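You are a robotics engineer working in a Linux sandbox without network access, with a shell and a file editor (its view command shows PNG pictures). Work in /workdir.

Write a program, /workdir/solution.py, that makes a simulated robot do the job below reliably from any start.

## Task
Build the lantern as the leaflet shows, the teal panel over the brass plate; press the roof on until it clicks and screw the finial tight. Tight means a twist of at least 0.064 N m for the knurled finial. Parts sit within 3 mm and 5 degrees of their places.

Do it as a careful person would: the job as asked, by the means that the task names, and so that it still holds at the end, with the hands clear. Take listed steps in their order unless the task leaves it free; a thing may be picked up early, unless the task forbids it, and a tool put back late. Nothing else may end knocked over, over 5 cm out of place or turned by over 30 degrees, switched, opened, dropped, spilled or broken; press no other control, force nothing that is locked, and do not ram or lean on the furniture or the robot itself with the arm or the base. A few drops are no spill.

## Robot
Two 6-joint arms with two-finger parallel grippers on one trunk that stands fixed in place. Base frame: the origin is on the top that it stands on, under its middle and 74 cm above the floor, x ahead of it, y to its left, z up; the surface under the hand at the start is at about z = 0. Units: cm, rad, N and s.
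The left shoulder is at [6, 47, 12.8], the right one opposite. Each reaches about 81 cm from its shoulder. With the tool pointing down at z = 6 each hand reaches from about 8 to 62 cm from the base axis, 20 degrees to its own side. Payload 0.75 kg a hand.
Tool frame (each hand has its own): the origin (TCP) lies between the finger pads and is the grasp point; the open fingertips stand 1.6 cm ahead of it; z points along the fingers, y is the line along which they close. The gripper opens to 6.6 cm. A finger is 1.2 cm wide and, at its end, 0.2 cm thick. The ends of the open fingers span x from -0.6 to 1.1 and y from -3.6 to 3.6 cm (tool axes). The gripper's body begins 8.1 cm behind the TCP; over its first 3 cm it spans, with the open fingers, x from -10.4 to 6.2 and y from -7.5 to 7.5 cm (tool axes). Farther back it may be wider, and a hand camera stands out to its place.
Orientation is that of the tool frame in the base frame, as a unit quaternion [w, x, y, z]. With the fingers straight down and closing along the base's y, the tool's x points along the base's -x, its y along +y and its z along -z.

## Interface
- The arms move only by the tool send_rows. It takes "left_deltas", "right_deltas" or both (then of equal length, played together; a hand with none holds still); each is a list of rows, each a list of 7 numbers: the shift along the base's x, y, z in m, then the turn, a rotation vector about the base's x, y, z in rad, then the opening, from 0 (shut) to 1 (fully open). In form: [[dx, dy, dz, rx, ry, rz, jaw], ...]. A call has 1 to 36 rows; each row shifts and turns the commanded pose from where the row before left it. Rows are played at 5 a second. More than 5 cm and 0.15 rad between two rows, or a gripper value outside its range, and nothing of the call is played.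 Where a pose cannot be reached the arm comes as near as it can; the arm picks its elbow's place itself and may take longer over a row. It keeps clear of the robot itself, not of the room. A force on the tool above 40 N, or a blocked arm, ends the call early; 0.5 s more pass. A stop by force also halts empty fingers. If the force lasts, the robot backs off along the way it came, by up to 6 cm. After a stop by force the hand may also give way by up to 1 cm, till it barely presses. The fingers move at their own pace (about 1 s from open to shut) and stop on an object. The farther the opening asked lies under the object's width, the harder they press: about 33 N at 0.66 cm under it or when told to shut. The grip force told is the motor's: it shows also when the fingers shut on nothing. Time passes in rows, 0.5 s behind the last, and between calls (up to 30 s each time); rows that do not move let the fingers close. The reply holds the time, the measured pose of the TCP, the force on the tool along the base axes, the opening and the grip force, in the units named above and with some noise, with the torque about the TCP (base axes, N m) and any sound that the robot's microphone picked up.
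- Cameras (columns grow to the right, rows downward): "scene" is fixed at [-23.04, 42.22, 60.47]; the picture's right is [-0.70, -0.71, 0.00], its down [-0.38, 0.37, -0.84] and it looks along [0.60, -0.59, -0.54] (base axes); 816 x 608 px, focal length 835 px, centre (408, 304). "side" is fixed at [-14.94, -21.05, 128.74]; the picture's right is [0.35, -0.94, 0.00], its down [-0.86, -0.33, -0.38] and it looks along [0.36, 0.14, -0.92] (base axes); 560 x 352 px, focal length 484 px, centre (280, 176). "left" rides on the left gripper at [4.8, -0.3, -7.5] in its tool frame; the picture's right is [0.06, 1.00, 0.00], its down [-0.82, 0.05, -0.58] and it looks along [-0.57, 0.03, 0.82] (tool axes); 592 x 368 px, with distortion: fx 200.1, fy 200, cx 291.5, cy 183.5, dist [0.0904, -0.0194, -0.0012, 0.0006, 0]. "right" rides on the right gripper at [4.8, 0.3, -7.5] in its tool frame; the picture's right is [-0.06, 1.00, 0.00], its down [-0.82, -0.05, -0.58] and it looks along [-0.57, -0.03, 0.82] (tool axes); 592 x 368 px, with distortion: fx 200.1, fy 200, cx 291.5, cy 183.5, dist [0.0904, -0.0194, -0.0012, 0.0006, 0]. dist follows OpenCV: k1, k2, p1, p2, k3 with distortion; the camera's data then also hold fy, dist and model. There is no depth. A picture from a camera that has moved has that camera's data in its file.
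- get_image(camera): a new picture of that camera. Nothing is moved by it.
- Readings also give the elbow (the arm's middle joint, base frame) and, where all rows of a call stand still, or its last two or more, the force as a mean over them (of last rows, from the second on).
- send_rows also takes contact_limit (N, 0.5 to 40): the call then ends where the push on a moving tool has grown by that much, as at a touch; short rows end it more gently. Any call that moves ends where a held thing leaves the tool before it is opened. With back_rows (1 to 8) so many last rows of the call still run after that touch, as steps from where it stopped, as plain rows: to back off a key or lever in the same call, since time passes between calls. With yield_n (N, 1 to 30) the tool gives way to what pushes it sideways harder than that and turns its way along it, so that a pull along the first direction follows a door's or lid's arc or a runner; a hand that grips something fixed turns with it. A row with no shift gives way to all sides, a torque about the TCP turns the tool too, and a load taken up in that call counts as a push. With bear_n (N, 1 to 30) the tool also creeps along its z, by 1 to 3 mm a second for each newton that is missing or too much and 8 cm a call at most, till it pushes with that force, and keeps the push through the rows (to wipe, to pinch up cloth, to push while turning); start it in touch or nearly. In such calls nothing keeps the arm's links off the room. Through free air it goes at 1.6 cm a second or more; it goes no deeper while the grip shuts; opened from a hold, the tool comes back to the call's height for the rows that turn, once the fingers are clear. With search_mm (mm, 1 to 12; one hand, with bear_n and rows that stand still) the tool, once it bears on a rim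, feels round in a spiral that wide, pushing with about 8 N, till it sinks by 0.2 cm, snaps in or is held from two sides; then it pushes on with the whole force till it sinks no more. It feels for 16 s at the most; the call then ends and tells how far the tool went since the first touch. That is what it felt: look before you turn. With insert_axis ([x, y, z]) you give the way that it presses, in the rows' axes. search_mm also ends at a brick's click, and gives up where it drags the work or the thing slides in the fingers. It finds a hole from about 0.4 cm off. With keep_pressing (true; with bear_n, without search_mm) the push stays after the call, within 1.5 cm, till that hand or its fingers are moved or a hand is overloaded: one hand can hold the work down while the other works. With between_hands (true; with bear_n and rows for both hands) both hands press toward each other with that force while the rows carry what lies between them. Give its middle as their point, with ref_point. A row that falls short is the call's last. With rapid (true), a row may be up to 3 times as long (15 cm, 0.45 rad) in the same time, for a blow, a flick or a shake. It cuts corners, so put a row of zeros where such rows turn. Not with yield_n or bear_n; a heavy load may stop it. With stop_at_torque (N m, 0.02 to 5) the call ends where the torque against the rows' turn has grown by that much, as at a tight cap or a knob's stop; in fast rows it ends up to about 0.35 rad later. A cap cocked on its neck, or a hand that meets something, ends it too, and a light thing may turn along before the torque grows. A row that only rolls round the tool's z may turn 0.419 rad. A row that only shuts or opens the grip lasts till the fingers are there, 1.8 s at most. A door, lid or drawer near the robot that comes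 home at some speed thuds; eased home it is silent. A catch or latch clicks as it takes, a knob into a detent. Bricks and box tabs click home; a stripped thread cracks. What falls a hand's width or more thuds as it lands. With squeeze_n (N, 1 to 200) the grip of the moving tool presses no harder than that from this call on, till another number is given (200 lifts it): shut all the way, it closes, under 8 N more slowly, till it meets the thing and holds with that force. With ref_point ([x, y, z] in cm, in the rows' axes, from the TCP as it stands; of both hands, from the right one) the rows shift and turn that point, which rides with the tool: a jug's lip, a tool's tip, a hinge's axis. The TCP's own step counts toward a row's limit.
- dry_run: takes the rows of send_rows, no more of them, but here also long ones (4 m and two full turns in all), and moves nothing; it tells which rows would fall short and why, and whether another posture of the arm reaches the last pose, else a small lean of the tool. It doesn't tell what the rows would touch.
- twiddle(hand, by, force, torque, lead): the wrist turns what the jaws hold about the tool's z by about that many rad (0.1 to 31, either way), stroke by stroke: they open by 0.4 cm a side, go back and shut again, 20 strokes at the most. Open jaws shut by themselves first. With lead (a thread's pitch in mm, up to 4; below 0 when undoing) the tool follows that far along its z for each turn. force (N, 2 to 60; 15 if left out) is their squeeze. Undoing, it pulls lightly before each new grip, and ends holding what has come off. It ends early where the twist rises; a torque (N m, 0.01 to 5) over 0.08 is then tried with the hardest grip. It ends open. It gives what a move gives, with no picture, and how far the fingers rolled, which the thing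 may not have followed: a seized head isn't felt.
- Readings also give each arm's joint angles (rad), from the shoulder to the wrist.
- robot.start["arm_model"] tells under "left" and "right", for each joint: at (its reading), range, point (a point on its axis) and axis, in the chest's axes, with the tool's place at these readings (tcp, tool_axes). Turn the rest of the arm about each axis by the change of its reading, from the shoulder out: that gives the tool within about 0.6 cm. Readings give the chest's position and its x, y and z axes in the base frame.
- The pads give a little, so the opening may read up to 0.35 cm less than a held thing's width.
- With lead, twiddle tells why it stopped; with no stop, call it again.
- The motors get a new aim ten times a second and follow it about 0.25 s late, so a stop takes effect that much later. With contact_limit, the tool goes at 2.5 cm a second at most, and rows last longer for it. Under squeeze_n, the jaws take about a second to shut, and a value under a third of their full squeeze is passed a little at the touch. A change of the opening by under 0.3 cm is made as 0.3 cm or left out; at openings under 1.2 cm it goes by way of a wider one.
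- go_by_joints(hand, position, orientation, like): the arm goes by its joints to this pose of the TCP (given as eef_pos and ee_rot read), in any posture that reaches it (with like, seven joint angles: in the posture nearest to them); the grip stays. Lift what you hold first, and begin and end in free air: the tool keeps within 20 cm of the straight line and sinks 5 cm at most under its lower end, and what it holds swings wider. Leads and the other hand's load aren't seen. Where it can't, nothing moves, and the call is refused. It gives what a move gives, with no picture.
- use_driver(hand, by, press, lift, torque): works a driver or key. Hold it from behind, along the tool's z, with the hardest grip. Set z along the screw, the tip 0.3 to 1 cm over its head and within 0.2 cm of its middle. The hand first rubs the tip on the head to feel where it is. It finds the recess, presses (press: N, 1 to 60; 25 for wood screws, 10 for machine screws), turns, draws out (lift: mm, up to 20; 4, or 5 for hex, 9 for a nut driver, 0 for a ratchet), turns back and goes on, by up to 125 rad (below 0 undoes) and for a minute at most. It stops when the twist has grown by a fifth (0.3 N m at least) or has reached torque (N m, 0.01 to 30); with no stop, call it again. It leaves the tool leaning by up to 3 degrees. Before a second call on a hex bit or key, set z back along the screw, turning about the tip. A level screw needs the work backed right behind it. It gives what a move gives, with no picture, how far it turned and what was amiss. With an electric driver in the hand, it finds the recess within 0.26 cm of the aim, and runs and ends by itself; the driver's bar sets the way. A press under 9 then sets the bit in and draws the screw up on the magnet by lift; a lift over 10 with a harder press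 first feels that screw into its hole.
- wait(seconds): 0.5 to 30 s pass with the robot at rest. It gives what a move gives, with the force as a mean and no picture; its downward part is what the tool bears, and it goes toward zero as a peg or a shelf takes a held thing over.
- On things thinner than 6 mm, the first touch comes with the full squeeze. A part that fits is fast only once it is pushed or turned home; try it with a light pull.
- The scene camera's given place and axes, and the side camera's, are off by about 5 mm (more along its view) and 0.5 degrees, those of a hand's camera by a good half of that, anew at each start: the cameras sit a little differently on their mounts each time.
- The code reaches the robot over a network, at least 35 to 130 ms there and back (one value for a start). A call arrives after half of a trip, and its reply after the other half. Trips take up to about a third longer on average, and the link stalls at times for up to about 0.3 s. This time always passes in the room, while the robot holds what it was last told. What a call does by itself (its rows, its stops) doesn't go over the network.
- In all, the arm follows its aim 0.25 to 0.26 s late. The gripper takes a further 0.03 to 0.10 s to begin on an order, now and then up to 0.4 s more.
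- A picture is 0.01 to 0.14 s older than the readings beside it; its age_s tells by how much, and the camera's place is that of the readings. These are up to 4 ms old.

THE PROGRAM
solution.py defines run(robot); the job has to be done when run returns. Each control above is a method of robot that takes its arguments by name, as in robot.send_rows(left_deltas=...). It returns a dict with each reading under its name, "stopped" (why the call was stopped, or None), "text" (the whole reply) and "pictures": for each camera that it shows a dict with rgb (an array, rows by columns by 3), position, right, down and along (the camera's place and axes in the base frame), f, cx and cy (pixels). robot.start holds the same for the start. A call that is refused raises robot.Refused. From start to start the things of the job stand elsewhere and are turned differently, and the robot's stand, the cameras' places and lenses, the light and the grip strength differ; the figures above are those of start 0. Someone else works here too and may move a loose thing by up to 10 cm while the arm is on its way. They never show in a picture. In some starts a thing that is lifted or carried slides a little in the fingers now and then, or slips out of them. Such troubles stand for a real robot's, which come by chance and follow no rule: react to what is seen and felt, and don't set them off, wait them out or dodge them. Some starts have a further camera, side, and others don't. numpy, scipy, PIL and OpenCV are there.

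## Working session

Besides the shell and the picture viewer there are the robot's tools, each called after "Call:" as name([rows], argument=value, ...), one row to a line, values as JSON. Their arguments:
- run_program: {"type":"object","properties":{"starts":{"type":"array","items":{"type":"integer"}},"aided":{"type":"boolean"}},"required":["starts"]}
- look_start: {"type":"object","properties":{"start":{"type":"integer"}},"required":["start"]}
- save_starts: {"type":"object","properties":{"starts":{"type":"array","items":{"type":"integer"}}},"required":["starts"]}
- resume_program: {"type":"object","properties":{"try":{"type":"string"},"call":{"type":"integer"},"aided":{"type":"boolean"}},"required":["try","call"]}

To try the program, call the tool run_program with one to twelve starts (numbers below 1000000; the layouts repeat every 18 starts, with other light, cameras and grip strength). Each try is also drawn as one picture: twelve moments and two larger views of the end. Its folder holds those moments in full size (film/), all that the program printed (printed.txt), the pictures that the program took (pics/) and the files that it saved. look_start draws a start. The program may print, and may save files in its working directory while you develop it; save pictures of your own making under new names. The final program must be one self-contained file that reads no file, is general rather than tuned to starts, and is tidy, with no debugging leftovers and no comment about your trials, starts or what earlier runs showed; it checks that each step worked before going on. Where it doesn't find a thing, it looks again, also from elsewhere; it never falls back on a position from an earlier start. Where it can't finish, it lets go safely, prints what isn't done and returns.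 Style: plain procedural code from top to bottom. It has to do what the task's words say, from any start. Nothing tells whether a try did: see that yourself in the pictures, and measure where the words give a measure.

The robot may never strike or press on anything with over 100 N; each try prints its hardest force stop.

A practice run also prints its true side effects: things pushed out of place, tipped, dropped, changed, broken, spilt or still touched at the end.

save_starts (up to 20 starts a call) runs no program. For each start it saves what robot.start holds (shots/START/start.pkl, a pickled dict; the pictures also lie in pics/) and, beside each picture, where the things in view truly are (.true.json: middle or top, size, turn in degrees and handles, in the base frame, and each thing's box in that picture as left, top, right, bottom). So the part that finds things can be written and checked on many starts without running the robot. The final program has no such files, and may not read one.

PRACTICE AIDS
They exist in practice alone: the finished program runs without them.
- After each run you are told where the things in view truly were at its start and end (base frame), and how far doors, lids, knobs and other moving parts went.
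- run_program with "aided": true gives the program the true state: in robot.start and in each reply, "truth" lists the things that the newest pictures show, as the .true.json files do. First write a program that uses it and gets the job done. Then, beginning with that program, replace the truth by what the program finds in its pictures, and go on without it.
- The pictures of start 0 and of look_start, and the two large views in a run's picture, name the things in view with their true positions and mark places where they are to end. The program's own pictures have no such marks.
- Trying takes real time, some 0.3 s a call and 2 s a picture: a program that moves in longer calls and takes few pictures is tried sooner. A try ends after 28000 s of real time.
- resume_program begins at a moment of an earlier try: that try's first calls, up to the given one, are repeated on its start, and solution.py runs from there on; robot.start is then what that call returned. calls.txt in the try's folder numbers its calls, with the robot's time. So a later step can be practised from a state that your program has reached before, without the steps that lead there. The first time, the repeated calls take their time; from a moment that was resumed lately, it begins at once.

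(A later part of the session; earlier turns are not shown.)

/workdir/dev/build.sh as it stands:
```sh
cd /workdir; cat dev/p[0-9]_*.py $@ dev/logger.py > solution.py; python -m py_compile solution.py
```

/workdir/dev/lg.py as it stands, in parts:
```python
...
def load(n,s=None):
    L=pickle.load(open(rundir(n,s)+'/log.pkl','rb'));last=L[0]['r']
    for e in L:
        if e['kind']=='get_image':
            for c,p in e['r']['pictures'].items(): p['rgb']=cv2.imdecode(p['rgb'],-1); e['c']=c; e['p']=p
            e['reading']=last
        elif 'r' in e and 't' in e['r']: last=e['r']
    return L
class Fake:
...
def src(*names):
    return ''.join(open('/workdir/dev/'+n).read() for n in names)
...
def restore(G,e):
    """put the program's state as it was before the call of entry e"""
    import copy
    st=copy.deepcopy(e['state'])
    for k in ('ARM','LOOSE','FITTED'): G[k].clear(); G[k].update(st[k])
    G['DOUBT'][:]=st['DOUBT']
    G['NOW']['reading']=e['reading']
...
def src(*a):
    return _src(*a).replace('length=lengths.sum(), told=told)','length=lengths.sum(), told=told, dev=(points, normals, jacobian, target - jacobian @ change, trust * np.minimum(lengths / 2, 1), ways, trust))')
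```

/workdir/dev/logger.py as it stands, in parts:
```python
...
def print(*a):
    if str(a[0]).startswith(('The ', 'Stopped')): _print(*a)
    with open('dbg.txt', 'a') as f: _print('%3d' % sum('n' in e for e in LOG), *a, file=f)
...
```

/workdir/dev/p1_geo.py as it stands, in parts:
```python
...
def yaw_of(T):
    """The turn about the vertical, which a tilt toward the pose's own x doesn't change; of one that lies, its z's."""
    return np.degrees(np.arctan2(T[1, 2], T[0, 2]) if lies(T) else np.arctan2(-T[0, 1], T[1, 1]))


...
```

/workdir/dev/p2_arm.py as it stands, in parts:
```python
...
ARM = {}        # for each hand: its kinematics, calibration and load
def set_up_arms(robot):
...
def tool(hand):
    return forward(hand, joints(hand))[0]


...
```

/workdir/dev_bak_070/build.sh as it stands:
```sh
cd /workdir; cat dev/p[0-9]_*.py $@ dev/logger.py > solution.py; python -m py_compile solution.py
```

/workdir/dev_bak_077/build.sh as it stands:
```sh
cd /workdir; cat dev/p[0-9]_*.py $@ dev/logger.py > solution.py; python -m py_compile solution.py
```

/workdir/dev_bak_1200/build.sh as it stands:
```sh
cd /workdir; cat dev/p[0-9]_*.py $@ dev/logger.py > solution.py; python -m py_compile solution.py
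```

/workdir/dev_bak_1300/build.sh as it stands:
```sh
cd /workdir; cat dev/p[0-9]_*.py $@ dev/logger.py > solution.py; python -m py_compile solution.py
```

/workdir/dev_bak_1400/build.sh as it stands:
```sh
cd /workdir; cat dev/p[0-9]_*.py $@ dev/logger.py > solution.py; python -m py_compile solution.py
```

```bash
cd /workdir; cat runs/079_start166/dbg.txt | cut -c1-140 | head -n 70; cat dev/logger.py | sed -n 30,75p
```

```text
  4   hover [-0.07  0.12 -0.04] grip [0.41 0.   4.52] 
  9   lower [ 0.07 -0.    0.18] 
 11    [call 11: heard: snap]
 12   pressed 26 snap
 22 finial gripped right 2.07
 34   hover [ 0.06 -0.03  0.14] grip [ 0.09 -0.02  1.8 ] 
 36   lower [0.05 0.04 0.45] 
 38   hover [ 0.06 -0.02 -0.01] grip [ 0.1  -0.02  1.74] 
 40   lower [0.17 0.05 0.3 ] 
 52   hover [ 0.    0.04 -0.23] grip [ 0.08 -0.03  1.85] 
 54   lower [-0.01 -0.04  0.22] 
 65   stroke free M 0.03 w 2.07 left 0.47
 75   stroke free M 0.01 w 2.04 left 0.40
 83   stroke free M 0.02 w 2.07 left 0.34
 93   stroke free M 0.05 w 2.11 left 0.26
103   stroke free M 0.01 w 2.04 left 0.11
113   stroke free M 0.04 w 2.07 left 0.07
123    [call 123 send_rows stopped: stopped in row 27 (right hand): the torque grew by the amount asked; the commanded pose is now the measu
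123   stroke stop M -0.01 w 2.11 left -0.03
134    [call 134 send_rows stopped: stopped in row 4 (right hand): the torque grew by the amount asked; the commanded pose is now the measur
134   stroke stop M 0.01 w 2.07 left -0.04
    with open('dbg.txt', 'a') as f: _print('%3d' % sum('n' in e for e in LOG), *a, file=f)
_run = run
def run(robot):
    t0 = _tm.time()
    np.set_printoptions(precision=2, suppress=True, linewidth=200)
    try:
        _run(_Logged(robot))
    except Exception as e:
        _tb.print_exc(file=open('dbg.txt', 'a')); _print(repr(e))
    finally:
        _print('real %.0f s, cpu %.0f s' % (_tm.time() - t0, _tm.process_time()))
        _pk.dump(LOG, open('log.pkl', 'wb'))
_KEY = dict(frame='lantern frame', candle='battery candle', roof='lantern roof', finial='knurled finial', **{n: n + ' lantern panel' for n in PANELS})
def tr(name):
    """true pose of a part relative to the frame, in the axes of the believed frame's nearest symmetric variant"""
    e = next((e for e in LOG[::-1] if e.get('kind') == 'get_image'), None)
    T = {n: t for t in (e['r'].get('truth', []) if e else []) for n, k in _KEY.items() if t['name'] == k}
    if name not in T or 'frame' not in T: return ''
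    f, t = T['frame'], T[name]
    p = apply(inv(upright(*f['centre'][:2], 0, f['yaw'])), t['centre'])
    return 'T(%.2f %.2f) z%s y%d t%d F%s %d t%d' % (p[0], p[1], t['foot_top_z'][0], wrap(t['yaw'] - f['yaw'], 90), t['tilt'], f['centre'][:2], f['yaw'], f['tilt'])
def _trace(fname, show):
    f = globals()[fname]
    def g(*a, **k):
        r = f(*a, **k)
        t = show(r, *a, **k)
        if t: print(*t)
        return r
    g.__name__ = fname; globals()[fname] = g
def _caller(): return [f.name for f in _tb.extract_stack()]
def _w(h): return NOW['reading'][h + '_width']
_fr = lambda: (LOOSE['frame'][:3, 3].round(2), yaw_of(LOOSE['frame']).round(1))
_trace('grip_part', lambda r, h, n: (n, 'gripped' if r else 'missed', h, _w(h)))
_trace('hover', lambda r, h, place, *a: ('  hover', gap(r @ place, tool(h) @ ARM[h]['grip'])[:3].round(2), 'grip', ARM[h]['grip'][:3, 3].round(2), tr(ARM[h]['load'])))
_trace('lower', lambda r, h, *a, **k: ('  lower', r.round(2), tr(ARM[h]['load'])))
_trace('see_seat', lambda r, p, n, f: 'leave' in _caller() and ('  left', n, None if r is None else r.round(2), tr(n)))
_trace('see_load', lambda r, h, p: not r and ('  load unseen',))
_trace('see', lambda r, h, p, n: r is None and 'see_frame' in _caller() and ('frame lost',))
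_trace('set_frame', lambda r, *a: ('frame at', *_fr()))
_trace('fetch_frame', lambda r, *a: ('frame found at', *_fr()))
_trace('panel_slip', lambda r, h, p, s: s is SHIFTS and ('  squared', r[0][:3, 3].round(2), 'score %.2f' % r[1]))
_trace('roll', lambda r, h, *a, **k: 'stop_at_torque' in k and ('  stroke', 'stop' if r else 'free', 'M', NOW['reading'][h + '_moment'][2], 'w', _w(h), 'left %.2f' % (FITTED['finial'][2, 3] - FITTED['roof'][2, 3] - COLLAR_TOP)))
_trace('ease_off', lambda r, h, f: f >= 20 and ('  pressed', f, NOW['heard']))
_trace('recover', lambda r, h, n: ('  fallen', n, LOOSE[n][:3, 3].round(2), tilt_of(LOOSE[n]).round(), yaw_of(LOOSE[n]).round()))
_trace('draw_out', lambda r, h: not r and ('  frame came up', *_fr()))
_trace('unwedge', lambda r, h, s: ('  unwedged', _w(h), tool(h)[2, 3].round(2), tr(ARM[h]['load'])))
```

```bash
cd /workdir; cat > tmp/r20.py <<'E'
import sys; sys.path.insert(0,'dev')
from lg import *
exec(src('p1_geo.py','p2_arm.py','p3_shape.py','p4_see.py','p5_track.py','dbg.py'))
L=load(int(sys.argv[1]),int(sys.argv[2])); G=[e for e in L if e['kind']=='get_image']; st=load(77,166)[0]['r']
for e,b in zip(G,G[1:]):
    if not int(sys.argv[3])<=e['n']<=int(sys.argv[4]): continue
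    set_up_arms(Fake(st)); restore(globals(),e); h=e['c']; F=b['state']['LOOSE']['frame']
    print(e['n'],h[0],ARM[h]['load'],tool(h)[:3,3],'F after',F[:2,3],round(yaw_of(F),1),'R',np.degrees(b['state']['ARM']['right']['offset']).round(1))
E
python tmp/r20.py 79 166 0 140 | cut -c1-150
```

```text
2 r roof [ 25.61 -14.09  24.5 ] F after [16.29  0.37] -43.5 R [-1.4 -0.4  0.5  2.1 -2.7 -1. ]
4 r roof [24.58 -6.81 15.66] F after [16.39  0.45] -43.5 R [-1.4 -0.4  0.5  2.1 -2.7 -0.9]
9 r roof [16.75  0.76 13.85] F after [16.39  0.45] -43.5 R [-1.4 -0.4  0.5  2.1 -2.7 -0.9]
16 r None [ 33.08 -23.85  24.07] F after [16.39  0.46] -43.5 R [-1.4 -0.4  0.5  2.1 -2.7 -0.9]
18 r None [ 29.9  -30.73   7.13] F after [16.38  0.48] -43.5 R [-1.4 -0.3  0.4  2.1 -2.6 -0.9]
20 r None [ 29.71 -30.53   5.84] F after [16.37  0.48] -43.5 R [-1.4 -0.3  0.4  2.1 -2.6 -0.9]
26 r finial [16.33  0.24 17.62] F after [16.65  0.68] -43.7 R [-1.4 -0.3  0.4  2.1 -2.6 -0.9]
28 r finial [16.58  0.62 16.09] F after [16.67  0.7 ] -43.8 R [-1.4 -0.3  0.4  2.1 -2.6 -0.9]
30 r finial [16.67  0.78 16.57] F after [16.66  0.72] -43.8 R [-1.4 -0.3  0.4  2.1 -2.6 -0.9]
32 r finial [16.59  0.55 16.47] F after [16.67  0.73] -43.8 R [-1.5 -0.3  0.4  2.1 -2.6 -0.9]
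34 r finial [16.56  0.63 16.74] F after [16.67  0.73] -43.8 R [-1.5 -0.3  0.4  2.1 -2.7 -0.9]
36 r finial [16.62  0.58 16.01] F after [16.67  0.73] -43.8 R [-1.5 -0.3  0.4  2.1 -2.7 -0.9]
38 r finial [16.67  0.62 16.49] F after [16.68  0.74] -43.8 R [-1.4 -0.3  0.4  2.1 -2.7 -0.9]
40 r finial [16.64  0.53 15.97] F after [16.68  0.74] -43.8 R [-1.4 -0.3  0.4  2.1 -2.7 -0.9]
42 r finial [16.71  0.43 16.69] F after [16.69  0.75] -43.8 R [-1.4 -0.3  0.4  2.1 -2.7 -0.9]
44 r finial [16.74  0.67 17.21] F after [16.69  0.75] -43.8 R [-1.4 -0.3  0.4  2.1 -2.7 -0.9]
46 r finial [16.62  0.7  16.29] F after [16.69  0.76] -43.8 R [-1.4 -0.3  0.4  2.1 -2.7 -0.9]
48 r finial [16.63  0.72 16.79] F after [16.7   0.76] -43.8 R [-1.4 -0.3  0.4  2.1 -2.7 -0.9]
50 r finial [16.75  0.57 16.3 ] F after [16.7   0.76] -43.8 R [-1.4 -0.3  0.4  2.1 -2.7 -0.9]
52 r finial [16.76  0.62 16.39] F after [16.7   0.76] -43.8 R [-1.4 -0.3  0.4  2.1 -2.7 -0.9]
54 r finial [16.71  0.71 15.88] F after [16.7   0.76] -43.8 R [-1.4 -0.3  0.4  2.1 -2.7 -0.9]
59 r None [16.67  0.63 15.28] F after [16.67  0.8 ] -46.1 R [-1.4 -0.3  0.4  2.1 -2.7 -0.9]
61 r None [16.84  0.81 16.22] F after [16.65  0.82] -46.1 R [-1.4 -0.2  0.4  2.1 -2.7 -0.9]
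63 r None [16.6   0.77 16.22] F after [16.65  0.82] -46.1 R [-1.4 -0.2  0.4  2.1 -2.7 -0.9]
69 r None [16.51  0.71 15.35] F after [16.51  0.98] -46.8 R [-1.4 -0.3  0.4  2.1 -2.7 -0.9]
71 r None [16.69  1.04 16.06] F after [16.52  1.  ] -46.7 R [-1.4 -0.3  0.4  2.1 -2.7 -0.9]
73 r None [16.55  0.98 16.  ] F after [16.54  0.98] -46.7 R [-1.4 -0.3  0.4  2.1 -2.7 -0.9]
79 r None [16.48  0.78 15.27] F after [16.46  1.17] -54.6 R [-1.4 -0.3  0.4  2.1 -2.8 -0.9]
81 r None [16.59  1.21 15.85] F after [16.28  1.27] -54.2 R [-1.1 -0.2  0.3  2.1 -2.7 -0.9]
87 r None [16.32  1.16 15.  ] F after [16.25  1.6 ] -59.0 R [-1.1 -0.2  0.3  2.1 -2.7 -0.9]
89 r None [16.35  1.59 15.85] F after [16.11  1.67] -58.8 R [-0.9 -0.2  0.3  2.  -2.7 -0.9]
91 r None [16.1   1.75 15.79] F after [16.11  1.67] -58.8 R [-0.9 -0.2  0.3  2.  -2.7 -0.9]
97 r None [15.97  1.62 15.49] F after [15.89  1.67] -62.4 R [-0.9 -0.2  0.3  2.  -2.7 -0.9]
99 r None [15.92  1.57 15.48] F after [15.87  1.67] -62.4 R [-0.9 -0.2  0.3  2.  -2.7 -0.8]
101 r None [15.92  1.63 15.73] F after [15.91  1.65] -62.5 R [-1.  -0.2  0.3  2.  -2.7 -0.8]
107 r None [15.87  1.46 15.28] F after [15.87  1.85] -66.0 R [-1.  -0.2  0.3  2.  -2.7 -0.8]
109 r None [16.    1.87 15.37] F after [15.84  1.85] -65.9 R [-1.  -0.2  0.3  2.  -2.7 -0.8]
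111 r None [15.89  1.87 15.53] F after [15.83  1.85] -65.9 R [-1.  -0.2  0.3  2.  -2.7 -0.8]
117 r None [15.69  1.64 14.6 ] F after [15.67  1.87] -71.4 R [-1.  -0.2  0.3  2.  -2.7 -0.8]
119 r None [15.98  1.86 15.69] F after [15.61  1.94] -71.2 R [-0.8 -0.2  0.3  2.  -2.7 -0.9]
121 r None [15.52  1.91 15.64] F after [15.61  1.94] -71.2 R [-0.8 -0.2  0.3  2.  -2.7 -0.9]
126 r None [15.46  1.98 14.94] F after [15.58  2.17] -80.6 R [-0.8 -0.2  0.3  2.  -2.7 -0.9]
128 r None [15.66  2.07 15.93] F after [15.61  2.18] -80.6 R [-0.8 -0.2  0.3  2.  -2.8 -0.9]
130 r None [15.75  2.21 15.64] F after [15.61  2.19] -80.6 R [-0.8 -0.1  0.2  2.  -2.8 -0.9]
```

```bash
cd /workdir; rm -rf dev_bak_079; cp -r dev dev_bak_079; sh dev/build.sh
```

```text
(no output)
```

Call:
run_program(starts=[172,173,174,175,176,177,178,179,180,181,182,183])

```text
start 172: the program ran to its end; ended at 473 s after 283 calls; force stops 0; side effects: none; picture: runs/080_start172/film.png
truly, at the start (base frame, cm): lantern frame middle [34.9, -9.0, 4.8], turned 22.0 degrees; teal lantern panel middle [36.4, 18.2, 4.5], turned -91.0 degrees; pink lantern panel middle [26.1, 18.4, 4.5], turned -91.0 degrees; brown lantern panel middle [41.1, 18.1, 4.5], turned -91.0 degrees; gold lantern panel middle [31.1, 18.3, 4.5], turned -91.0 degrees; battery candle middle [26.4, -27.2, 3.9], turned -88.0 degrees; lantern roof middle [36.6, -34.0, 3.2], turned -88.0 degrees; knurled finial middle [26.2, -36.2, 2.1], turned -88.0 degrees; panel tray middle [33.7, 18.2, 0.9], turned -91.0 degrees; lantern tray middle [32.1, -33.1, 0.6], turned -88.0 degrees; fretwork lantern leaflet middle [58.5, -2.9, 13.3], turned -88.0 degrees
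truly, at the end (base frame, cm): lantern frame middle [16.0, -0.1, 4.8], turned 27.0 degrees; teal lantern panel middle [17.5, -3.0, 5.6], turned 27.0 degrees; pink lantern panel middle [18.9, 1.6, 5.6], turned -63.0 degrees; brown lantern panel middle [14.4, 3.0, 5.6], turned 27.0 degrees; gold lantern panel middle [12.9, -1.6, 5.6], turned -63.0 degrees; battery candle middle [16.0, 0.0, 5.0], turned -60.0 degrees; lantern roof middle [15.9, 0.0, 11.6], turned -62.0 degrees; knurled finial middle [15.9, 0.0, 14.9], turned 116.0 degrees; lantern tray middle [32.1, -33.1, 0.6], turned -88.0 degrees; panel tray middle [33.7, 18.2, 0.9], turned -91.0 degrees; pink t-shirt middle [31.5, 50.7, 2.2], its own corners (two of the hem, then the upper outer ends) [[33.8, 45.7, 0.3], [30.9, 51.1, 0.2], [37.7, 54.0, 0.1], [20.0, 46.3, 0.2]], the middle of its top edge [28.0, 55.2, 0.2], 22% lying open; fretwork lantern leaflet middle [58.5, -2.9, 13.3], turned -88.0 degrees
The lantern is built.
real 309 s, cpu 18 s

start 173: the program ran to its end; ended at 508 s after 324 calls; force stops 0; side effects: none; picture: runs/080_start173/film.png
truly, at the start (base frame, cm): lantern frame middle [34.3, -5.1, 4.8], turned 171.0 degrees; teal lantern panel middle [38.0, 20.4, 4.5], turned -90.0 degrees; pink lantern panel middle [27.7, 20.5, 4.5], turned -90.0 degrees; brown lantern panel middle [42.7, 20.3, 4.5], turned -90.0 degrees; gold lantern panel middle [32.7, 20.4, 4.5], turned -90.0 degrees; battery candle middle [27.1, -24.9, 3.9], turned -84.0 degrees; lantern roof middle [37.8, -30.9, 3.2], turned -84.0 degrees; knurled finial middle [27.5, -33.9, 2.1], turned -84.0 degrees; panel tray middle [35.4, 20.4, 0.9], turned -90.0 degrees; lantern tray middle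 [33.2, -30.3, 0.6], turned -84.0 degrees; fretwork lantern leaflet middle [60.7, -4.4, 13.3], turned -90.0 degrees; pink t-shirt middle [31.5, 50.7, 2.2], its own corners (two of the hem, then the upper outer ends) [[33.8, 45.7, 0.3], [30.9, 51.1, 0.2], [37.7, 54.0, 0.1], [20.0, 46.3, 0.2]], the middle of its top edge [28.0, 55.2, 0.2], 22% lying open
truly, at the end (base frame, cm): lantern frame middle [15.8, 1.2, 4.8], turned 77.0 degrees; teal lantern panel middle [19.1, 0.5, 5.6], turned -103.0 degrees; pink lantern panel middle [16.5, 4.6, 5.6], turned -13.0 degrees; brown lantern panel middle [12.4, 2.1, 5.6], turned -103.0 degrees; gold lantern panel middle [14.9, -2.1, 5.6], turned -13.0 degrees; battery candle middle [15.7, 1.3, 5.0], turned -99.0 degrees; lantern roof middle [15.7, 1.3, 11.6], turned -103.0 degrees; knurled finial middle [15.7, 1.3, 14.9], turned 60.0 degrees; lantern tray middle [33.2, -30.3, 0.6], turned -84.0 degrees; panel tray middle [35.5, 20.4, 0.9], turned -90.0 degrees; pink t-shirt middle [31.5, 50.7, 2.2], its own corners (two of the hem, then the upper outer ends) [[33.8, 45.7, 0.3], [30.9, 51.1, 0.2], [37.7, 54.0, 0.1], [20.0, 46.3, 0.2]], the middle of its top edge [28.0, 55.2, 0.2], 22% lying open; fretwork lantern leaflet middle [60.7, -4.4, 13.3], turned -90.0 degrees
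The lantern is built.
real 349 s, cpu 23 s

start 174: the program ran to its end; ended at 627 s after 373 calls; force stops 0; side effects: none; picture: runs/080_start174/film.png
truly, at the start (base frame, cm): lantern frame middle [27.4, -4.4, 4.8], turned 71.0 degrees; teal lantern panel middle [36.5, 24.6, 4.5], turned -88.0 degrees; pink lantern panel middle [26.2, 24.3, 4.5], turned -88.0 degrees; brown lantern panel middle [41.2, 24.7, 4.5], turned -88.0 degrees; gold lantern panel middle [31.2, 24.4, 4.5], turned -88.0 degrees; battery candle middle [27.3, -23.4, 3.9], turned -90.0 degrees; lantern roof middle [37.3, -30.3, 3.2], turned -90.0 degrees; knurled finial middle [26.8, -32.4, 2.1], turned -90.0 degrees; panel tray middle [33.9, 24.5, 0.9], turned -88.0 degrees; lantern tray middle [32.8, -29.3, 0.6], turned -90.0 degrees; fretwork lantern leaflet middle [59.7, -0.1, 13.3], turned -89.0 degrees; pink t-shirt middle [31.5, 50.7, 2.2], its own corners (two of the hem, then the upper outer ends) [[33.8, 45.7, 0.3], [30.9, 51.1, 0.2], [37.7, 54.0, 0.1], [20.0, 46.3, 0.2]], the middle of its top edge [28.0, 55.2, 0.2], 22% lying open
truly, at the end (base frame, cm): lantern frame middle [15.9, 0.5, 4.8], turned 20.0 degrees; teal lantern panel middle [17.1, -2.7, 5.6], turned 20.0 degrees; pink lantern panel middle [19.1, 1.7, 5.6], turned -70.0 degrees; brown lantern panel middle [14.7, 3.8, 5.6], turned 20.0 degrees; gold lantern panel middle [12.6, -0.7, 5.6], turned -70.0 degrees; battery candle middle [15.9, 0.6, 5.0], turned -65.0 degrees; lantern roof middle [15.9, 0.5, 11.6], turned -70.0 degrees; knurled finial middle [15.9, 0.5, 14.9], turned 98.0 degrees; lantern tray middle [32.8, -29.3, 0.6], turned -90.0 degrees; panel tray middle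 [33.9, 24.5, 0.9], turned -88.0 degrees; pink t-shirt middle [31.5, 50.7, 2.2], its own corners (two of the hem, then the upper outer ends) [[33.8, 45.7, 0.3], [30.9, 51.1, 0.2], [37.7, 54.0, 0.1], [20.0, 46.3, 0.2]], the middle of its top edge [28.0, 55.2, 0.2], 22% lying open; fretwork lantern leaflet middle [59.7, -0.1, 13.3], turned -89.0 degrees
The lantern is built.
real 413 s, cpu 24 s

start 175: the program ran to its end; ended at 492 s after 328 calls; force stops 0; side effects: none; picture: runs/080_start175/film.png
truly, at the start (base frame, cm): lantern frame middle [27.1, 4.7, 4.8], turned 167.0 degrees; teal lantern panel middle [36.6, 26.3, 4.5], turned -82.0 degrees; pink lantern panel middle [26.4, 25.0, 4.5], turned -82.0 degrees; brown lantern panel middle [41.2, 27.0, 4.5], turned -82.0 degrees; gold lantern panel middle [31.3, 25.6, 4.5], turned -82.0 degrees; battery candle middle [27.9, -14.6, 3.9], turned -87.0 degrees; lantern roof middle [38.2, -21.1, 3.2], turned -87.0 degrees; knurled finial middle [27.9, -23.6, 2.1], turned -87.0 degrees; panel tray middle [33.9, 26.0, 0.9], turned -82.0 degrees; lantern tray middle [33.7, -20.3, 0.6], turned -87.0 degrees; fretwork lantern leaflet middle [60.9, 3.5, 13.3], turned -88.0 degrees; pink t-shirt middle [31.5, 60.7, 2.2], its own corners (two of the hem, then the upper outer ends) [[33.8, 55.7, 0.3], [30.9, 61.1, 0.2], [37.7, 64.0, 0.1], [20.0, 56.3, 0.2]], the middle of its top edge [28.0, 65.2, 0.2], 22% lying open
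truly, at the end (base frame, cm): lantern frame middle [16.7, -0.2, 4.8], turned 121.0 degrees; teal lantern panel middle [19.6, 1.5, 5.6], turned -59.0 degrees; pink lantern panel middle [15.0, 2.7, 5.6], turned 31.0 degrees; brown lantern panel middle [13.7, -2.0, 5.6], turned -59.0 degrees; gold lantern panel middle [18.5, -3.2, 5.6], turned 31.0 degrees; battery candle middle [16.7, -0.3, 5.0], turned -55.0 degrees; lantern roof middle [16.7, -0.3, 11.6], turned -59.0 degrees; knurled finial middle [16.7, -0.3, 14.9], turned 118.0 degrees; panel tray middle [33.8, 26.0, 0.9], turned -82.0 degrees; lantern tray middle [33.7, -20.3, 0.6], turned -87.0 degrees; pink t-shirt middle [31.5, 60.7, 2.2], its own corners (two of the hem, then the upper outer ends) [[33.8, 55.7, 0.3], [30.9, 61.1, 0.2], [37.7, 64.0, 0.1], [20.0, 56.3, 0.2]], the middle of its top edge [28.0, 65.2, 0.2], 22% lying open; fretwork lantern leaflet middle [60.9, 3.5, 13.3], turned -88.0 degrees
The lantern is built.
real 329 s, cpu 23 s

start 176: the program ran to its end; ended at 496 s after 318 calls; force stops 0; side effects: none; picture: runs/080_start176/film.png
truly, at the start (base frame, cm): lantern frame middle [32.9, -5.5, 4.8], turned -173.0 degrees; teal lantern panel middle [37.0, 15.7, 4.5], turned -94.0 degrees; pink lantern panel middle [26.8, 16.4, 4.5], turned -94.0 degrees; brown lantern panel middle [41.7, 15.4, 4.5], turned -94.0 degrees; gold lantern panel middle [31.7, 16.0, 4.5], turned -94.0 degrees; battery candle middle [26.1, -26.8, 3.9], turned -79.0 degrees; lantern roof middle [37.2, -31.8, 3.2], turned -79.0 degrees; knurled finial middle [27.3, -35.7, 2.1], turned -79.0 degrees; panel tray middle [34.4, 15.9, 0.9], turned -94.0 degrees; lantern tray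 middle [32.6, -31.6, 0.6], turned -79.0 degrees; fretwork lantern leaflet middle [61.4, -4.0, 13.3], turned -90.0 degrees; pink t-shirt middle [31.5, 50.7, 2.2], its own corners (two of the hem, then the upper outer ends) [[33.8, 45.7, 0.3], [30.9, 51.1, 0.2], [37.7, 54.0, 0.1], [20.0, 46.3, 0.2]], the middle of its top edge [28.0, 55.2, 0.2], 22% lying open
truly, at the end (base frame, cm): lantern frame middle [16.1, 0.3, 4.8], turned -143.0 degrees; teal lantern panel middle [14.0, 3.0, 5.6], turned 37.0 degrees; pink lantern panel middle [13.4, -1.8, 5.6], turned -53.0 degrees; brown lantern panel middle [18.2, -2.5, 5.6], turned 37.0 degrees; gold lantern panel middle [18.9, 2.4, 5.6], turned -53.0 degrees; battery candle middle [16.1, 0.2, 5.0], turned -41.0 degrees; lantern roof middle [16.2, 0.3, 11.6], turned -53.0 degrees; knurled finial middle [16.2, 0.3, 14.9], turned 136.0 degrees; lantern tray middle [32.6, -31.6, 0.6], turned -79.0 degrees; panel tray middle [34.1, 15.9, 0.9], turned -94.0 degrees; pink t-shirt middle [31.5, 50.7, 2.2], its own corners (two of the hem, then the upper outer ends) [[33.8, 45.7, 0.3], [30.9, 51.1, 0.2], [37.7, 54.0, 0.1], [20.0, 46.3, 0.2]], the middle of its top edge [28.0, 55.2, 0.2], 22% lying open; fretwork lantern leaflet middle [61.4, -4.0, 13.3], turned -90.0 degrees
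The lantern is built.
real 337 s, cpu 22 s

start 177: the program ran to its end; ended at 446 s after 277 calls; force stops 0; side effects: none; picture: runs/080_start177/film.png
truly, at the start (base frame, cm): lantern frame middle [26.7, 2.4, 4.8], turned 145.0 degrees; teal lantern panel middle [37.2, 23.9, 4.5], turned -91.0 degrees; pink lantern panel middle [26.9, 24.1, 4.5], turned -91.0 degrees; brown lantern panel middle [41.9, 23.9, 4.5], turned -91.0 degrees; gold lantern panel middle [31.9, 24.0, 4.5], turned -91.0 degrees; battery candle middle [27.1, -13.0, 3.9], turned -90.0 degrees; lantern roof middle [37.1, -20.0, 3.2], turned -90.0 degrees; knurled finial middle [26.6, -22.0, 2.1], turned -90.0 degrees; panel tray middle [34.5, 24.0, 0.9], turned -91.0 degrees; lantern tray middle [32.6, -19.0, 0.6], turned -90.0 degrees; fretwork lantern leaflet middle [59.5, 2.5, 13.3], turned -92.0 degrees
truly, at the end (base frame, cm): lantern frame middle [16.1, 0.0, 4.8], turned 119.0 degrees; teal lantern panel middle [19.1, 1.6, 5.6], turned -61.0 degrees; pink lantern panel middle [14.4, 3.0, 5.6], turned 29.0 degrees; brown lantern panel middle [13.1, -1.7, 5.6], turned -61.0 degrees; gold lantern panel middle [17.7, -3.1, 5.6], turned 29.0 degrees; battery candle middle [16.1, -0.1, 5.0], turned -65.0 degrees; lantern roof middle [16.1, 0.0, 11.6], turned -61.0 degrees; knurled finial middle [16.1, 0.0, 14.9], turned 97.0 degrees; panel tray middle [34.5, 24.0, 0.9], turned -91.0 degrees; lantern tray middle [32.6, -19.0, 0.6], turned -90.0 degrees; pink t-shirt middle [31.5, 60.7, 2.2], its own corners (two of the hem, then the upper outer ends) [[33.8, 55.7, 0.3], [30.9, 61.1, 0.2], [37.7, 64.0, 0.1], [20.0, 56.3, 0.2]], the middle of its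 top edge [28.0, 65.2, 0.2], 22% lying open; fretwork lantern leaflet middle [59.5, 2.5, 13.3], turned -92.0 degrees
The lantern is built.
real 301 s, cpu 17 s

start 178: the program ran to its end; ended at 352 s after 231 calls; force stops 0; side effects: none; picture: runs/080_start178/film.png
truly, at the start (base frame, cm): lantern frame middle [30.1, -1.8, 4.8], turned -4.0 degrees; teal lantern panel middle [38.0, 21.5, 4.5], turned -90.0 degrees; pink lantern panel middle [27.7, 21.5, 4.5], turned -90.0 degrees; brown lantern panel middle [42.7, 21.4, 4.5], turned -90.0 degrees; gold lantern panel middle [32.7, 21.5, 4.5], turned -90.0 degrees; battery candle middle [26.7, -23.4, 3.9], turned -91.0 degrees; lantern roof middle [36.6, -30.6, 3.2], turned -91.0 degrees; knurled finial middle [26.1, -32.4, 2.1], turned -91.0 degrees; panel tray middle [35.4, 21.5, 0.9], turned -90.0 degrees; lantern tray middle [32.1, -29.5, 0.6], turned -91.0 degrees; fretwork lantern leaflet middle [60.4, -4.5, 13.3], turned -90.0 degrees; pink t-shirt middle [31.5, 50.7, 2.2], its own corners (two of the hem, then the upper outer ends) [[33.8, 45.7, 0.3], [30.9, 51.1, 0.2], [37.7, 54.0, 0.1], [20.0, 46.3, 0.2]], the middle of its top edge [28.0, 55.2, 0.2], 22% lying open
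truly, at the end (base frame, cm): lantern frame middle [16.6, 0.1, 4.8], turned -44.0 degrees; teal lantern panel middle [14.3, -2.3, 5.6], turned -44.0 degrees; pink lantern panel middle [19.2, -2.3, 5.6], turned 46.0 degrees; brown lantern panel middle [19.1, 2.6, 5.6], turned -44.0 degrees; gold lantern panel middle [14.2, 2.5, 5.6], turned 46.0 degrees; battery candle middle [16.7, 0.1, 5.0], turned -51.0 degrees; lantern roof middle [12.6, -21.0, 2.6], turned -8.0 degrees; knurled finial middle [26.1, -32.4, 2.1], turned -91.0 degrees; lantern tray middle [32.1, -29.5, 0.6], turned -91.0 degrees; panel tray middle [35.3, 21.5, 0.9], turned -90.0 degrees; pink t-shirt middle [31.5, 50.7, 2.2], its own corners (two of the hem, then the upper outer ends) [[33.8, 45.7, 0.3], [30.9, 51.1, 0.2], [37.7, 54.0, 0.1], [20.0, 46.3, 0.2]], the middle of its top edge [28.0, 55.2, 0.2], 22% lying open; fretwork lantern leaflet middle [60.4, -4.5, 13.3], turned -90.0 degrees
Stopped: the roof doesn't click home. Not done: fitting the roof, fitting the finial, tightening the finial.
real 233 s, cpu 18 s

start 179: the program ran to its end; ended at 481 s after 301 calls; force stops 0; side effects: none; picture: runs/080_start179/film.png
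truly, at the start (base frame, cm): lantern frame middle [33.1, -3.1, 4.8], turned -153.0 degrees; teal lantern panel middle [36.1, 23.3, 4.5], turned -90.0 degrees; pink lantern panel middle [25.8, 23.3, 4.5], turned -90.0 degrees; brown lantern panel middle [40.8, 23.3, 4.5], turned -90.0 degrees; gold lantern panel middle [30.8, 23.3, 4.5], turned -90.0 degrees; battery candle middle [28.6, -23.4, 3.9], turned -87.0 degrees; lantern roof middle [39.0, -29.9, 3.2], turned -87.0 degrees; knurled finial middle [28.6, -32.4, 2.1], turned -87.0 degrees; panel tray middle [33.5, 23.3, 0.9], turned -90.0 degrees; fretwork lantern leaflet middle [60.4, -7.0, 13.3], turned -93.0 degrees; lantern tray middle [34.4, -29.1, 0.6], turned -87.0 degrees; pink t-shirt middle [31.5, 50.7, 2.2], its own corners (two of the hem, then the upper outer ends) [[33.8, 45.6, 0.3], [30.9, 51.1, 0.2], [37.7, 53.9, 0.1], [20.0, 46.3, 0.2]], the middle of its top edge [28.0, 55.2, 0.2], 22% lying open
truly, at the end (base frame, cm): lantern frame middle [15.5, -0.2, 4.8], turned -152.0 degrees; teal lantern panel middle [13.9, 2.8, 5.6], turned 29.0 degrees; pink lantern panel middle [12.5, -1.9, 5.6], turned -62.0 degrees; brown lantern panel middle [17.2, -3.2, 5.6], turned 28.0 degrees; gold lantern panel middle [18.6, 1.4, 5.6], turned -62.0 degrees; battery candle middle [15.6, -0.3, 5.0], turned -61.0 degrees; lantern roof middle [15.5, -0.2, 11.6], turned -62.0 degrees; knurled finial middle [15.5, -0.2, 14.9], turned 115.0 degrees; lantern tray middle [34.4, -29.1, 0.6], turned -87.0 degrees; panel tray middle [33.4, 23.3, 0.9], turned -90.0 degrees; pink t-shirt middle [31.5, 50.7, 2.2], its own corners (two of the hem, then the upper outer ends) [[33.8, 45.6, 0.3], [30.9, 51.1, 0.2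], [37.7, 53.9, 0.1], [20.0, 46.3, 0.2]], the middle of its top edge [28.0, 55.2, 0.2], 22% lying open; fretwork lantern leaflet middle [60.4, -7.0, 13.3], turned -93.0 degrees
The lantern is built.
real 329 s, cpu 20 s

start 180: the program ran to its end; ended at 525 s after 325 calls; force stops 0; side effects: none; picture: runs/080_start180/film.png
truly, at the start (base frame, cm): lantern frame middle [26.9, -8.7, 4.8], turned 23.0 degrees; teal lantern panel middle [36.8, 16.6, 4.5], turned -98.0 degrees; pink lantern panel middle [26.6, 18.0, 4.5], turned -98.0 degrees; brown lantern panel middle [41.5, 15.9, 4.5], turned -98.0 degrees; gold lantern panel middle [31.6, 17.3, 4.5], turned -98.0 degrees; battery candle middle [27.1, -28.5, 3.9], turned -86.0 degrees; lantern roof middle [37.5, -34.9, 3.2], turned -86.0 degrees; knurled finial middle [27.1, -37.5, 2.1], turned -86.0 degrees; panel tray middle [34.2, 16.9, 0.9], turned -98.0 degrees; lantern tray middle [32.9, -34.1, 0.6], turned -86.0 degrees; fretwork lantern leaflet middle [59.8, -5.7, 13.3], turned -90.0 degrees
truly, at the end (base frame, cm): lantern frame middle [15.4, 0.4, 4.8], turned 26.0 degrees; teal lantern panel middle [16.8, -2.6, 5.6], turned 26.0 degrees; pink lantern panel middle [18.5, 1.9, 5.6], turned -64.0 degrees; brown lantern panel middle [13.9, 3.5, 5.6], turned 26.0 degrees; gold lantern panel middle [12.3, -1.1, 5.6], turned -64.0 degrees; battery candle middle [15.4, 0.4, 5.0], turned -63.0 degrees; lantern roof middle [15.4, 0.4, 11.6], turned -64.0 degrees; knurled finial middle [15.4, 0.4, 14.9], turned 119.0 degrees; lantern tray middle [32.9, -34.1, 0.6], turned -86.0 degrees; panel tray middle [34.2, 16.9, 0.9], turned -98.0 degrees; pink t-shirt middle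 [31.5, 50.7, 2.2], its own corners (two of the hem, then the upper outer ends) [[33.8, 45.7, 0.3], [30.9, 51.1, 0.2], [37.7, 54.0, 0.1], [20.0, 46.3, 0.2]], the middle of its top edge [28.0, 55.2, 0.2], 22% lying open; fretwork lantern leaflet middle [59.8, -5.7, 13.3], turned -90.0 degrees
The lantern is built.
real 344 s, cpu 22 s

start 181: the program ran to its end; ended at 566 s after 349 calls; force stops 0; side effects: none; picture: runs/080_start181/film.png
truly, at the start (base frame, cm): lantern frame middle [29.9, -2.0, 4.8], turned -14.0 degrees; teal lantern panel middle [36.4, 24.1, 4.5], turned -95.0 degrees; pink lantern panel middle [26.2, 25.0, 4.5], turned -95.0 degrees; brown lantern panel middle [41.1, 23.7, 4.5], turned -95.0 degrees; gold lantern panel middle [31.2, 24.5, 4.5], turned -95.0 degrees; battery candle middle [28.9, -18.4, 3.9], turned -87.0 degrees; lantern roof middle [39.2, -24.9, 3.2], turned -87.0 degrees; knurled finial middle [28.8, -27.4, 2.1], turned -87.0 degrees; panel tray middle [33.8, 24.3, 0.9], turned -95.0 degrees; lantern tray middle [34.7, -24.1, 0.6], turned -87.0 degrees; pink t-shirt middle [31.5, 50.7, 2.2], its own corners (two of the hem, then the upper outer ends) [[33.8, 45.6, 0.3], [30.9, 51.1, 0.2], [37.7, 53.9, 0.1], [20.0, 46.3, 0.2]], the middle of its top edge [28.0, 55.2, 0.2], 22% lying open; fretwork lantern leaflet middle [60.5, -0.8, 13.3], turned -92.0 degrees
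truly, at the end (base frame, cm): lantern frame middle [15.2, -0.3, 4.8], turned -46.0 degrees; teal lantern panel middle [12.8, -2.6, 5.6], turned -46.0 degrees; pink lantern panel middle [17.6, -2.8, 5.6], turned 44.0 degrees; brown lantern panel middle [17.7, 2.1, 5.6], turned -46.0 degrees; gold lantern panel middle [12.8, 2.2, 5.6], turned 44.0 degrees; battery candle middle [15.2, -0.2, 5.0], turned -43.0 degrees; lantern roof middle [15.2, -0.3, 11.6], turned -46.0 degrees; knurled finial middle [15.2, -0.3, 14.9], turned 119.0 degrees; panel tray middle [33.8, 24.3, 0.9], turned -95.0 degrees; lantern tray middle [34.7, -24.1, 0.6], turned -87.0 degrees; pink t-shirt middle [31.5, 50.7, 2.2], its own corners (two of the hem, then the upper outer ends) [[33.8, 45.6, 0.3], [30.9, 51.1, 0.2], [37.7, 53.9, 0.1], [20.0, 46.3, 0.2]], the middle of its top edge [28.0, 55.2, 0.2], 22% lying open; fretwork lantern leaflet middle [60.5, -0.8, 13.3], turned -92.0 degrees
The lantern is built.
real 374 s, cpu 24 s

start 182: the program ran to its end; ended at 502 s after 323 calls; force stops 0; side effects: none; picture: runs/080_start182/film.png
truly, at the start (base frame, cm): lantern frame middle [28.4, -5.2, 4.8], turned -155.0 degrees; teal lantern panel middle [38.3, 19.7, 4.5], turned -90.0 degrees; pink lantern panel middle [28.0, 19.7, 4.5], turned -90.0 degrees; brown lantern panel middle [43.0, 19.8, 4.5], turned -90.0 degrees; gold lantern panel middle [33.0, 19.7, 4.5], turned -90.0 degrees; battery candle middle [28.2, -29.1, 3.9], turned -85.0 degrees; lantern roof middle [38.8, -35.1, 3.2], turned -85.0 degrees; knurled finial middle [28.6, -38.1, 2.1], turned -85.0 degrees; panel tray middle [35.6, 19.7, 0.9], turned -90.0 degrees; lantern tray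 middle [34.3, -34.6, 0.6], turned -85.0 degrees; fretwork lantern leaflet middle [59.6, -10.2, 13.3], turned -90.0 degrees
truly, at the end (base frame, cm): lantern frame middle [15.7, -0.9, 4.8], turned -140.0 degrees; teal lantern panel middle [13.5, 1.6, 5.6], turned 40.0 degrees; pink lantern panel middle [13.1, -3.2, 5.6], turned -50.0 degrees; brown lantern panel middle [18.0, -3.6, 5.6], turned 40.0 degrees; gold lantern panel middle [18.4, 1.2, 5.6], turned -50.0 degrees; battery candle middle [15.8, -1.0, 5.0], turned -44.0 degrees; lantern roof middle [15.8, -1.0, 11.6], turned -50.0 degrees; knurled finial middle [15.8, -1.0, 14.9], turned 135.0 degrees; lantern tray middle [34.3, -34.6, 0.6], turned -85.0 degrees; panel tray middle [35.6, 19.7, 0.9], turned -90.0 degrees; pink t-shirt middle [31.5, 45.7, 2.2], its own corners (two of the hem, then the upper outer ends) [[33.8, 40.6, 0.3], [30.9, 46.1, 0.2], [37.7, 48.9, 0.1], [20.0, 41.3, 0.2]], the middle of its top edge [28.0, 50.2, 0.2], 22% lying open; fretwork lantern leaflet middle [59.6, -10.2, 13.3], turned -90.0 degrees
The lantern is built.
real 331 s, cpu 20 s

start 183: the program ran to its end; ended at 474 s after 290 calls; force stops 0; side effects: none; picture: runs/080_start183/film.png
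truly, at the start (base frame, cm): lantern frame middle [32.4, 1.4, 4.8], turned 88.0 degrees; teal lantern panel middle [37.1, 24.1, 4.5], turned -92.0 degrees; pink lantern panel middle [26.8, 24.5, 4.5], turned -92.0 degrees; brown lantern panel middle [41.8, 23.9, 4.5], turned -92.0 degrees; gold lantern panel middle [31.8, 24.3, 4.5], turned -92.0 degrees; battery candle middle [30.0, -17.1, 3.9], turned -91.0 degrees; lantern roof middle [39.9, -24.3, 3.2], turned -91.0 degrees; knurled finial middle [29.3, -26.1, 2.1], turned -91.0 degrees; panel tray middle [34.5, 24.2, 0.9], turned -92.0 degrees; lantern tray middle [35.4, -23.2, 0.6], turned -91.0 degrees; fretwork lantern leaflet middle [61.1, 14.3, 13.3], turned -91.0 degrees
truly, at the end (base frame, cm): lantern frame middle [16.5, 0.9, 4.8], turned 35.0 degrees; teal lantern panel middle [18.3, -1.9, 5.6], turned 35.0 degrees; pink lantern panel middle [19.3, 2.9, 5.6], turned -55.0 degrees; brown lantern panel middle [14.4, 3.7, 5.6], turned 35.0 degrees; gold lantern panel middle [13.6, -1.0, 5.6], turned -56.0 degrees; battery candle middle [16.4, 1.0, 5.0], turned -57.0 degrees; lantern roof middle [16.4, 0.9, 11.6], turned -55.0 degrees; knurled finial middle [16.4, 0.9, 14.9], turned 126.0 degrees; panel tray middle [34.4, 24.2, 0.9], turned -92.0 degrees; lantern tray middle [35.4, -23.2, 0.6], turned -91.0 degrees; fretwork lantern leaflet middle [61.1, 14.3, 13.3], turned -91.0 degrees; pink t-shirt middle [31.5, 60.7, 2.2], its own corners (two of the hem, then the upper outer ends) [[33.8, 55.6, 0.3], [30.9, 61.1, 0.2], [37.7, 63.9, 0.1], [20.0, 56.3, 0.2]], the middle of its top edge [28.0, 65.2, 0.2], 22% lying open
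The lantern is built.
real 312 s, cpu 18 s
```

```bash
cd /workdir; grep -n -A40 "roof gripped" runs/080_start178/dbg.txt | cut -c1-140; echo; for d in runs/080_* runs/077_* runs/071_* runs/070_*; do awk '/roof gripped/{f=1} /finial gripped/{f=0} f&&/lower/{printf "%s ", $0; n++} f&&/pressed/{printf "P%s%s ", $3,$4} END{print ""}' $d/dbg.txt | sed 's/ *[0-9]* *lower//g' | sed "s|^|${d:5:3}:${d:14} |"; done | cut -c1-150
```

```text
28:163 roof gripped right 2.08
29-168   hover [-0.01  0.25 -0.05] grip [ 0.44 -0.    4.58] 
30-173   lower [0.04 0.29 0.51] 
31-176   hover [-0.26 -0.21 -0.17] grip [0.44 0.13 4.59] 
32-181   lower [0.05 0.03 0.68] 
33-190   hover [-0.01 -0.14  0.05] grip [0.53 0.17 4.62] 
34-195   lower [0.06 0.02 0.5 ] 
35-202   hover [-0.11 -0.13  0.24] grip [ 0.81 -0.01  4.6 ] 
36-209   lower [ 0.21 -0.03  0.56] 
37-212   hover [-0.21 -0.02 -0.04] grip [0.83 0.01 4.55] 
38-216   lower [0.05 0.14 0.54] 
39-219   hover [-0.16  0.01 -0.05] grip [0.86 0.   4.68] 
40-224   lower [ 0.2  -0.16  0.48] 
41-225 Stopped: the roof doesn't click home. Not done: fitting the roof, fitting the finial, tightening the finial.

080:172  [ 0.01 -0.07  0.31]  P26snap 
080:173  [ 0.   -0.03  0.2 ]  P26snap 
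080:174  [-0.01 -0.01  0.14]  P26snap 
080:175  [-0.07  0.07  0.2 ]  P26snap 
080:176  [0.05 0.03 0.28]  P26snap 
080:177  [0.08 0.03 0.19]  P26snap 
080:178  [0.04 0.29 0.51] [0.05 0.03 0.68] [0.06 0.02 0.5 ] [ 0.21 -0.03  0.56] [0.05 0.14 0.54] [ 0.2  -0.16  0.48]  
080:179  [ 0.04 -0.06  0.16]  P26snap 
080:180  [ 0.   -0.13  0.39]  P26snap 
080:181  [-0.    0.01  0.18]  P26snap 
080:182  [0.08 0.   0.17]  P26snap 
080:183  [-0.02  0.01  0.21]  P26snap 
077:160  [-0.03 -0.03  0.05]  P26snap 
077:161  [ 0.   -0.07  0.22]  P26snap 
077:162  [ 0.02 -0.06  0.18]  P26snap 
077:163  [-0.07 -0.    0.16]  P26snap 
077:164  [ 0.05 -0.01  0.22]  P26snap 
077:165  [0.08 0.01 0.2 ]  P26snap 
077:166 
077:167  [0.1  0.03 0.2 ]  P26snap 
077:168  [0.03 0.04 0.27]  P26snap 
077:169  [-0.03 -0.02  0.37]  P26snap 
077:170  [ 0.18 -0.09  0.62] [0.01 0.01 0.31]  P26snap 
077:171  [ 0.08 -0.03  0.14]  P26snap 
071:136  [ 0.09 -0.02  0.27]  P26snap 
071:137  [-0.02 -0.03  0.13]  P26snap 
071:138  [0.03 0.05 0.13]  P26snap 
071:139  [-0.04  0.01  0.34]  P26snap 
071:140  [0.14 0.05 0.52] [ 0.1  -0.08  0.17]  P26snap 
071:141  [ 0.08 -0.03  0.13]  P26snap 
071:142  [0.03 0.03 0.24]  P26snap 
071:143  [0.05 0.   0.35]  P26snap 
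071:144  [ 0.07 -0.01  0.18]  P26snap 
071:145  [0.03 0.06 0.3 ]  P26snap 
071:146  [-0.    0.01  0.12]  P26snap 
071:147  [0.05 0.05 0.2 ]  P26snap 
070:124  [-0.02 -0.01  0.13]  P26snap 
070:125  [0.09 0.02 0.21]  P26snap 
070:126  [-0.06 -0.11  0.63] [ 0.1  -0.08  0.31]  P26snap 
070:127  [-0.03 -0.02  0.22]  P26snap 
070:128  [0.04 0.01 0.13]  P26snap 
070:129  [-0.01 -0.03  0.23]  P26snap 
070:130  [ 0.12 -0.01  0.23]  P26snap 
070:131  [0.1  0.04 0.3 ]  P26snap 
070:132  [0.12 0.05 0.25]  P26snap 
070:133  [ 0.03 -0.04  0.32]  P26snap 
070:134  [-0.09  0.05  0.27]  P26snap 
070:135  [-0.01 -0.04  0.19]  P26snap 
```

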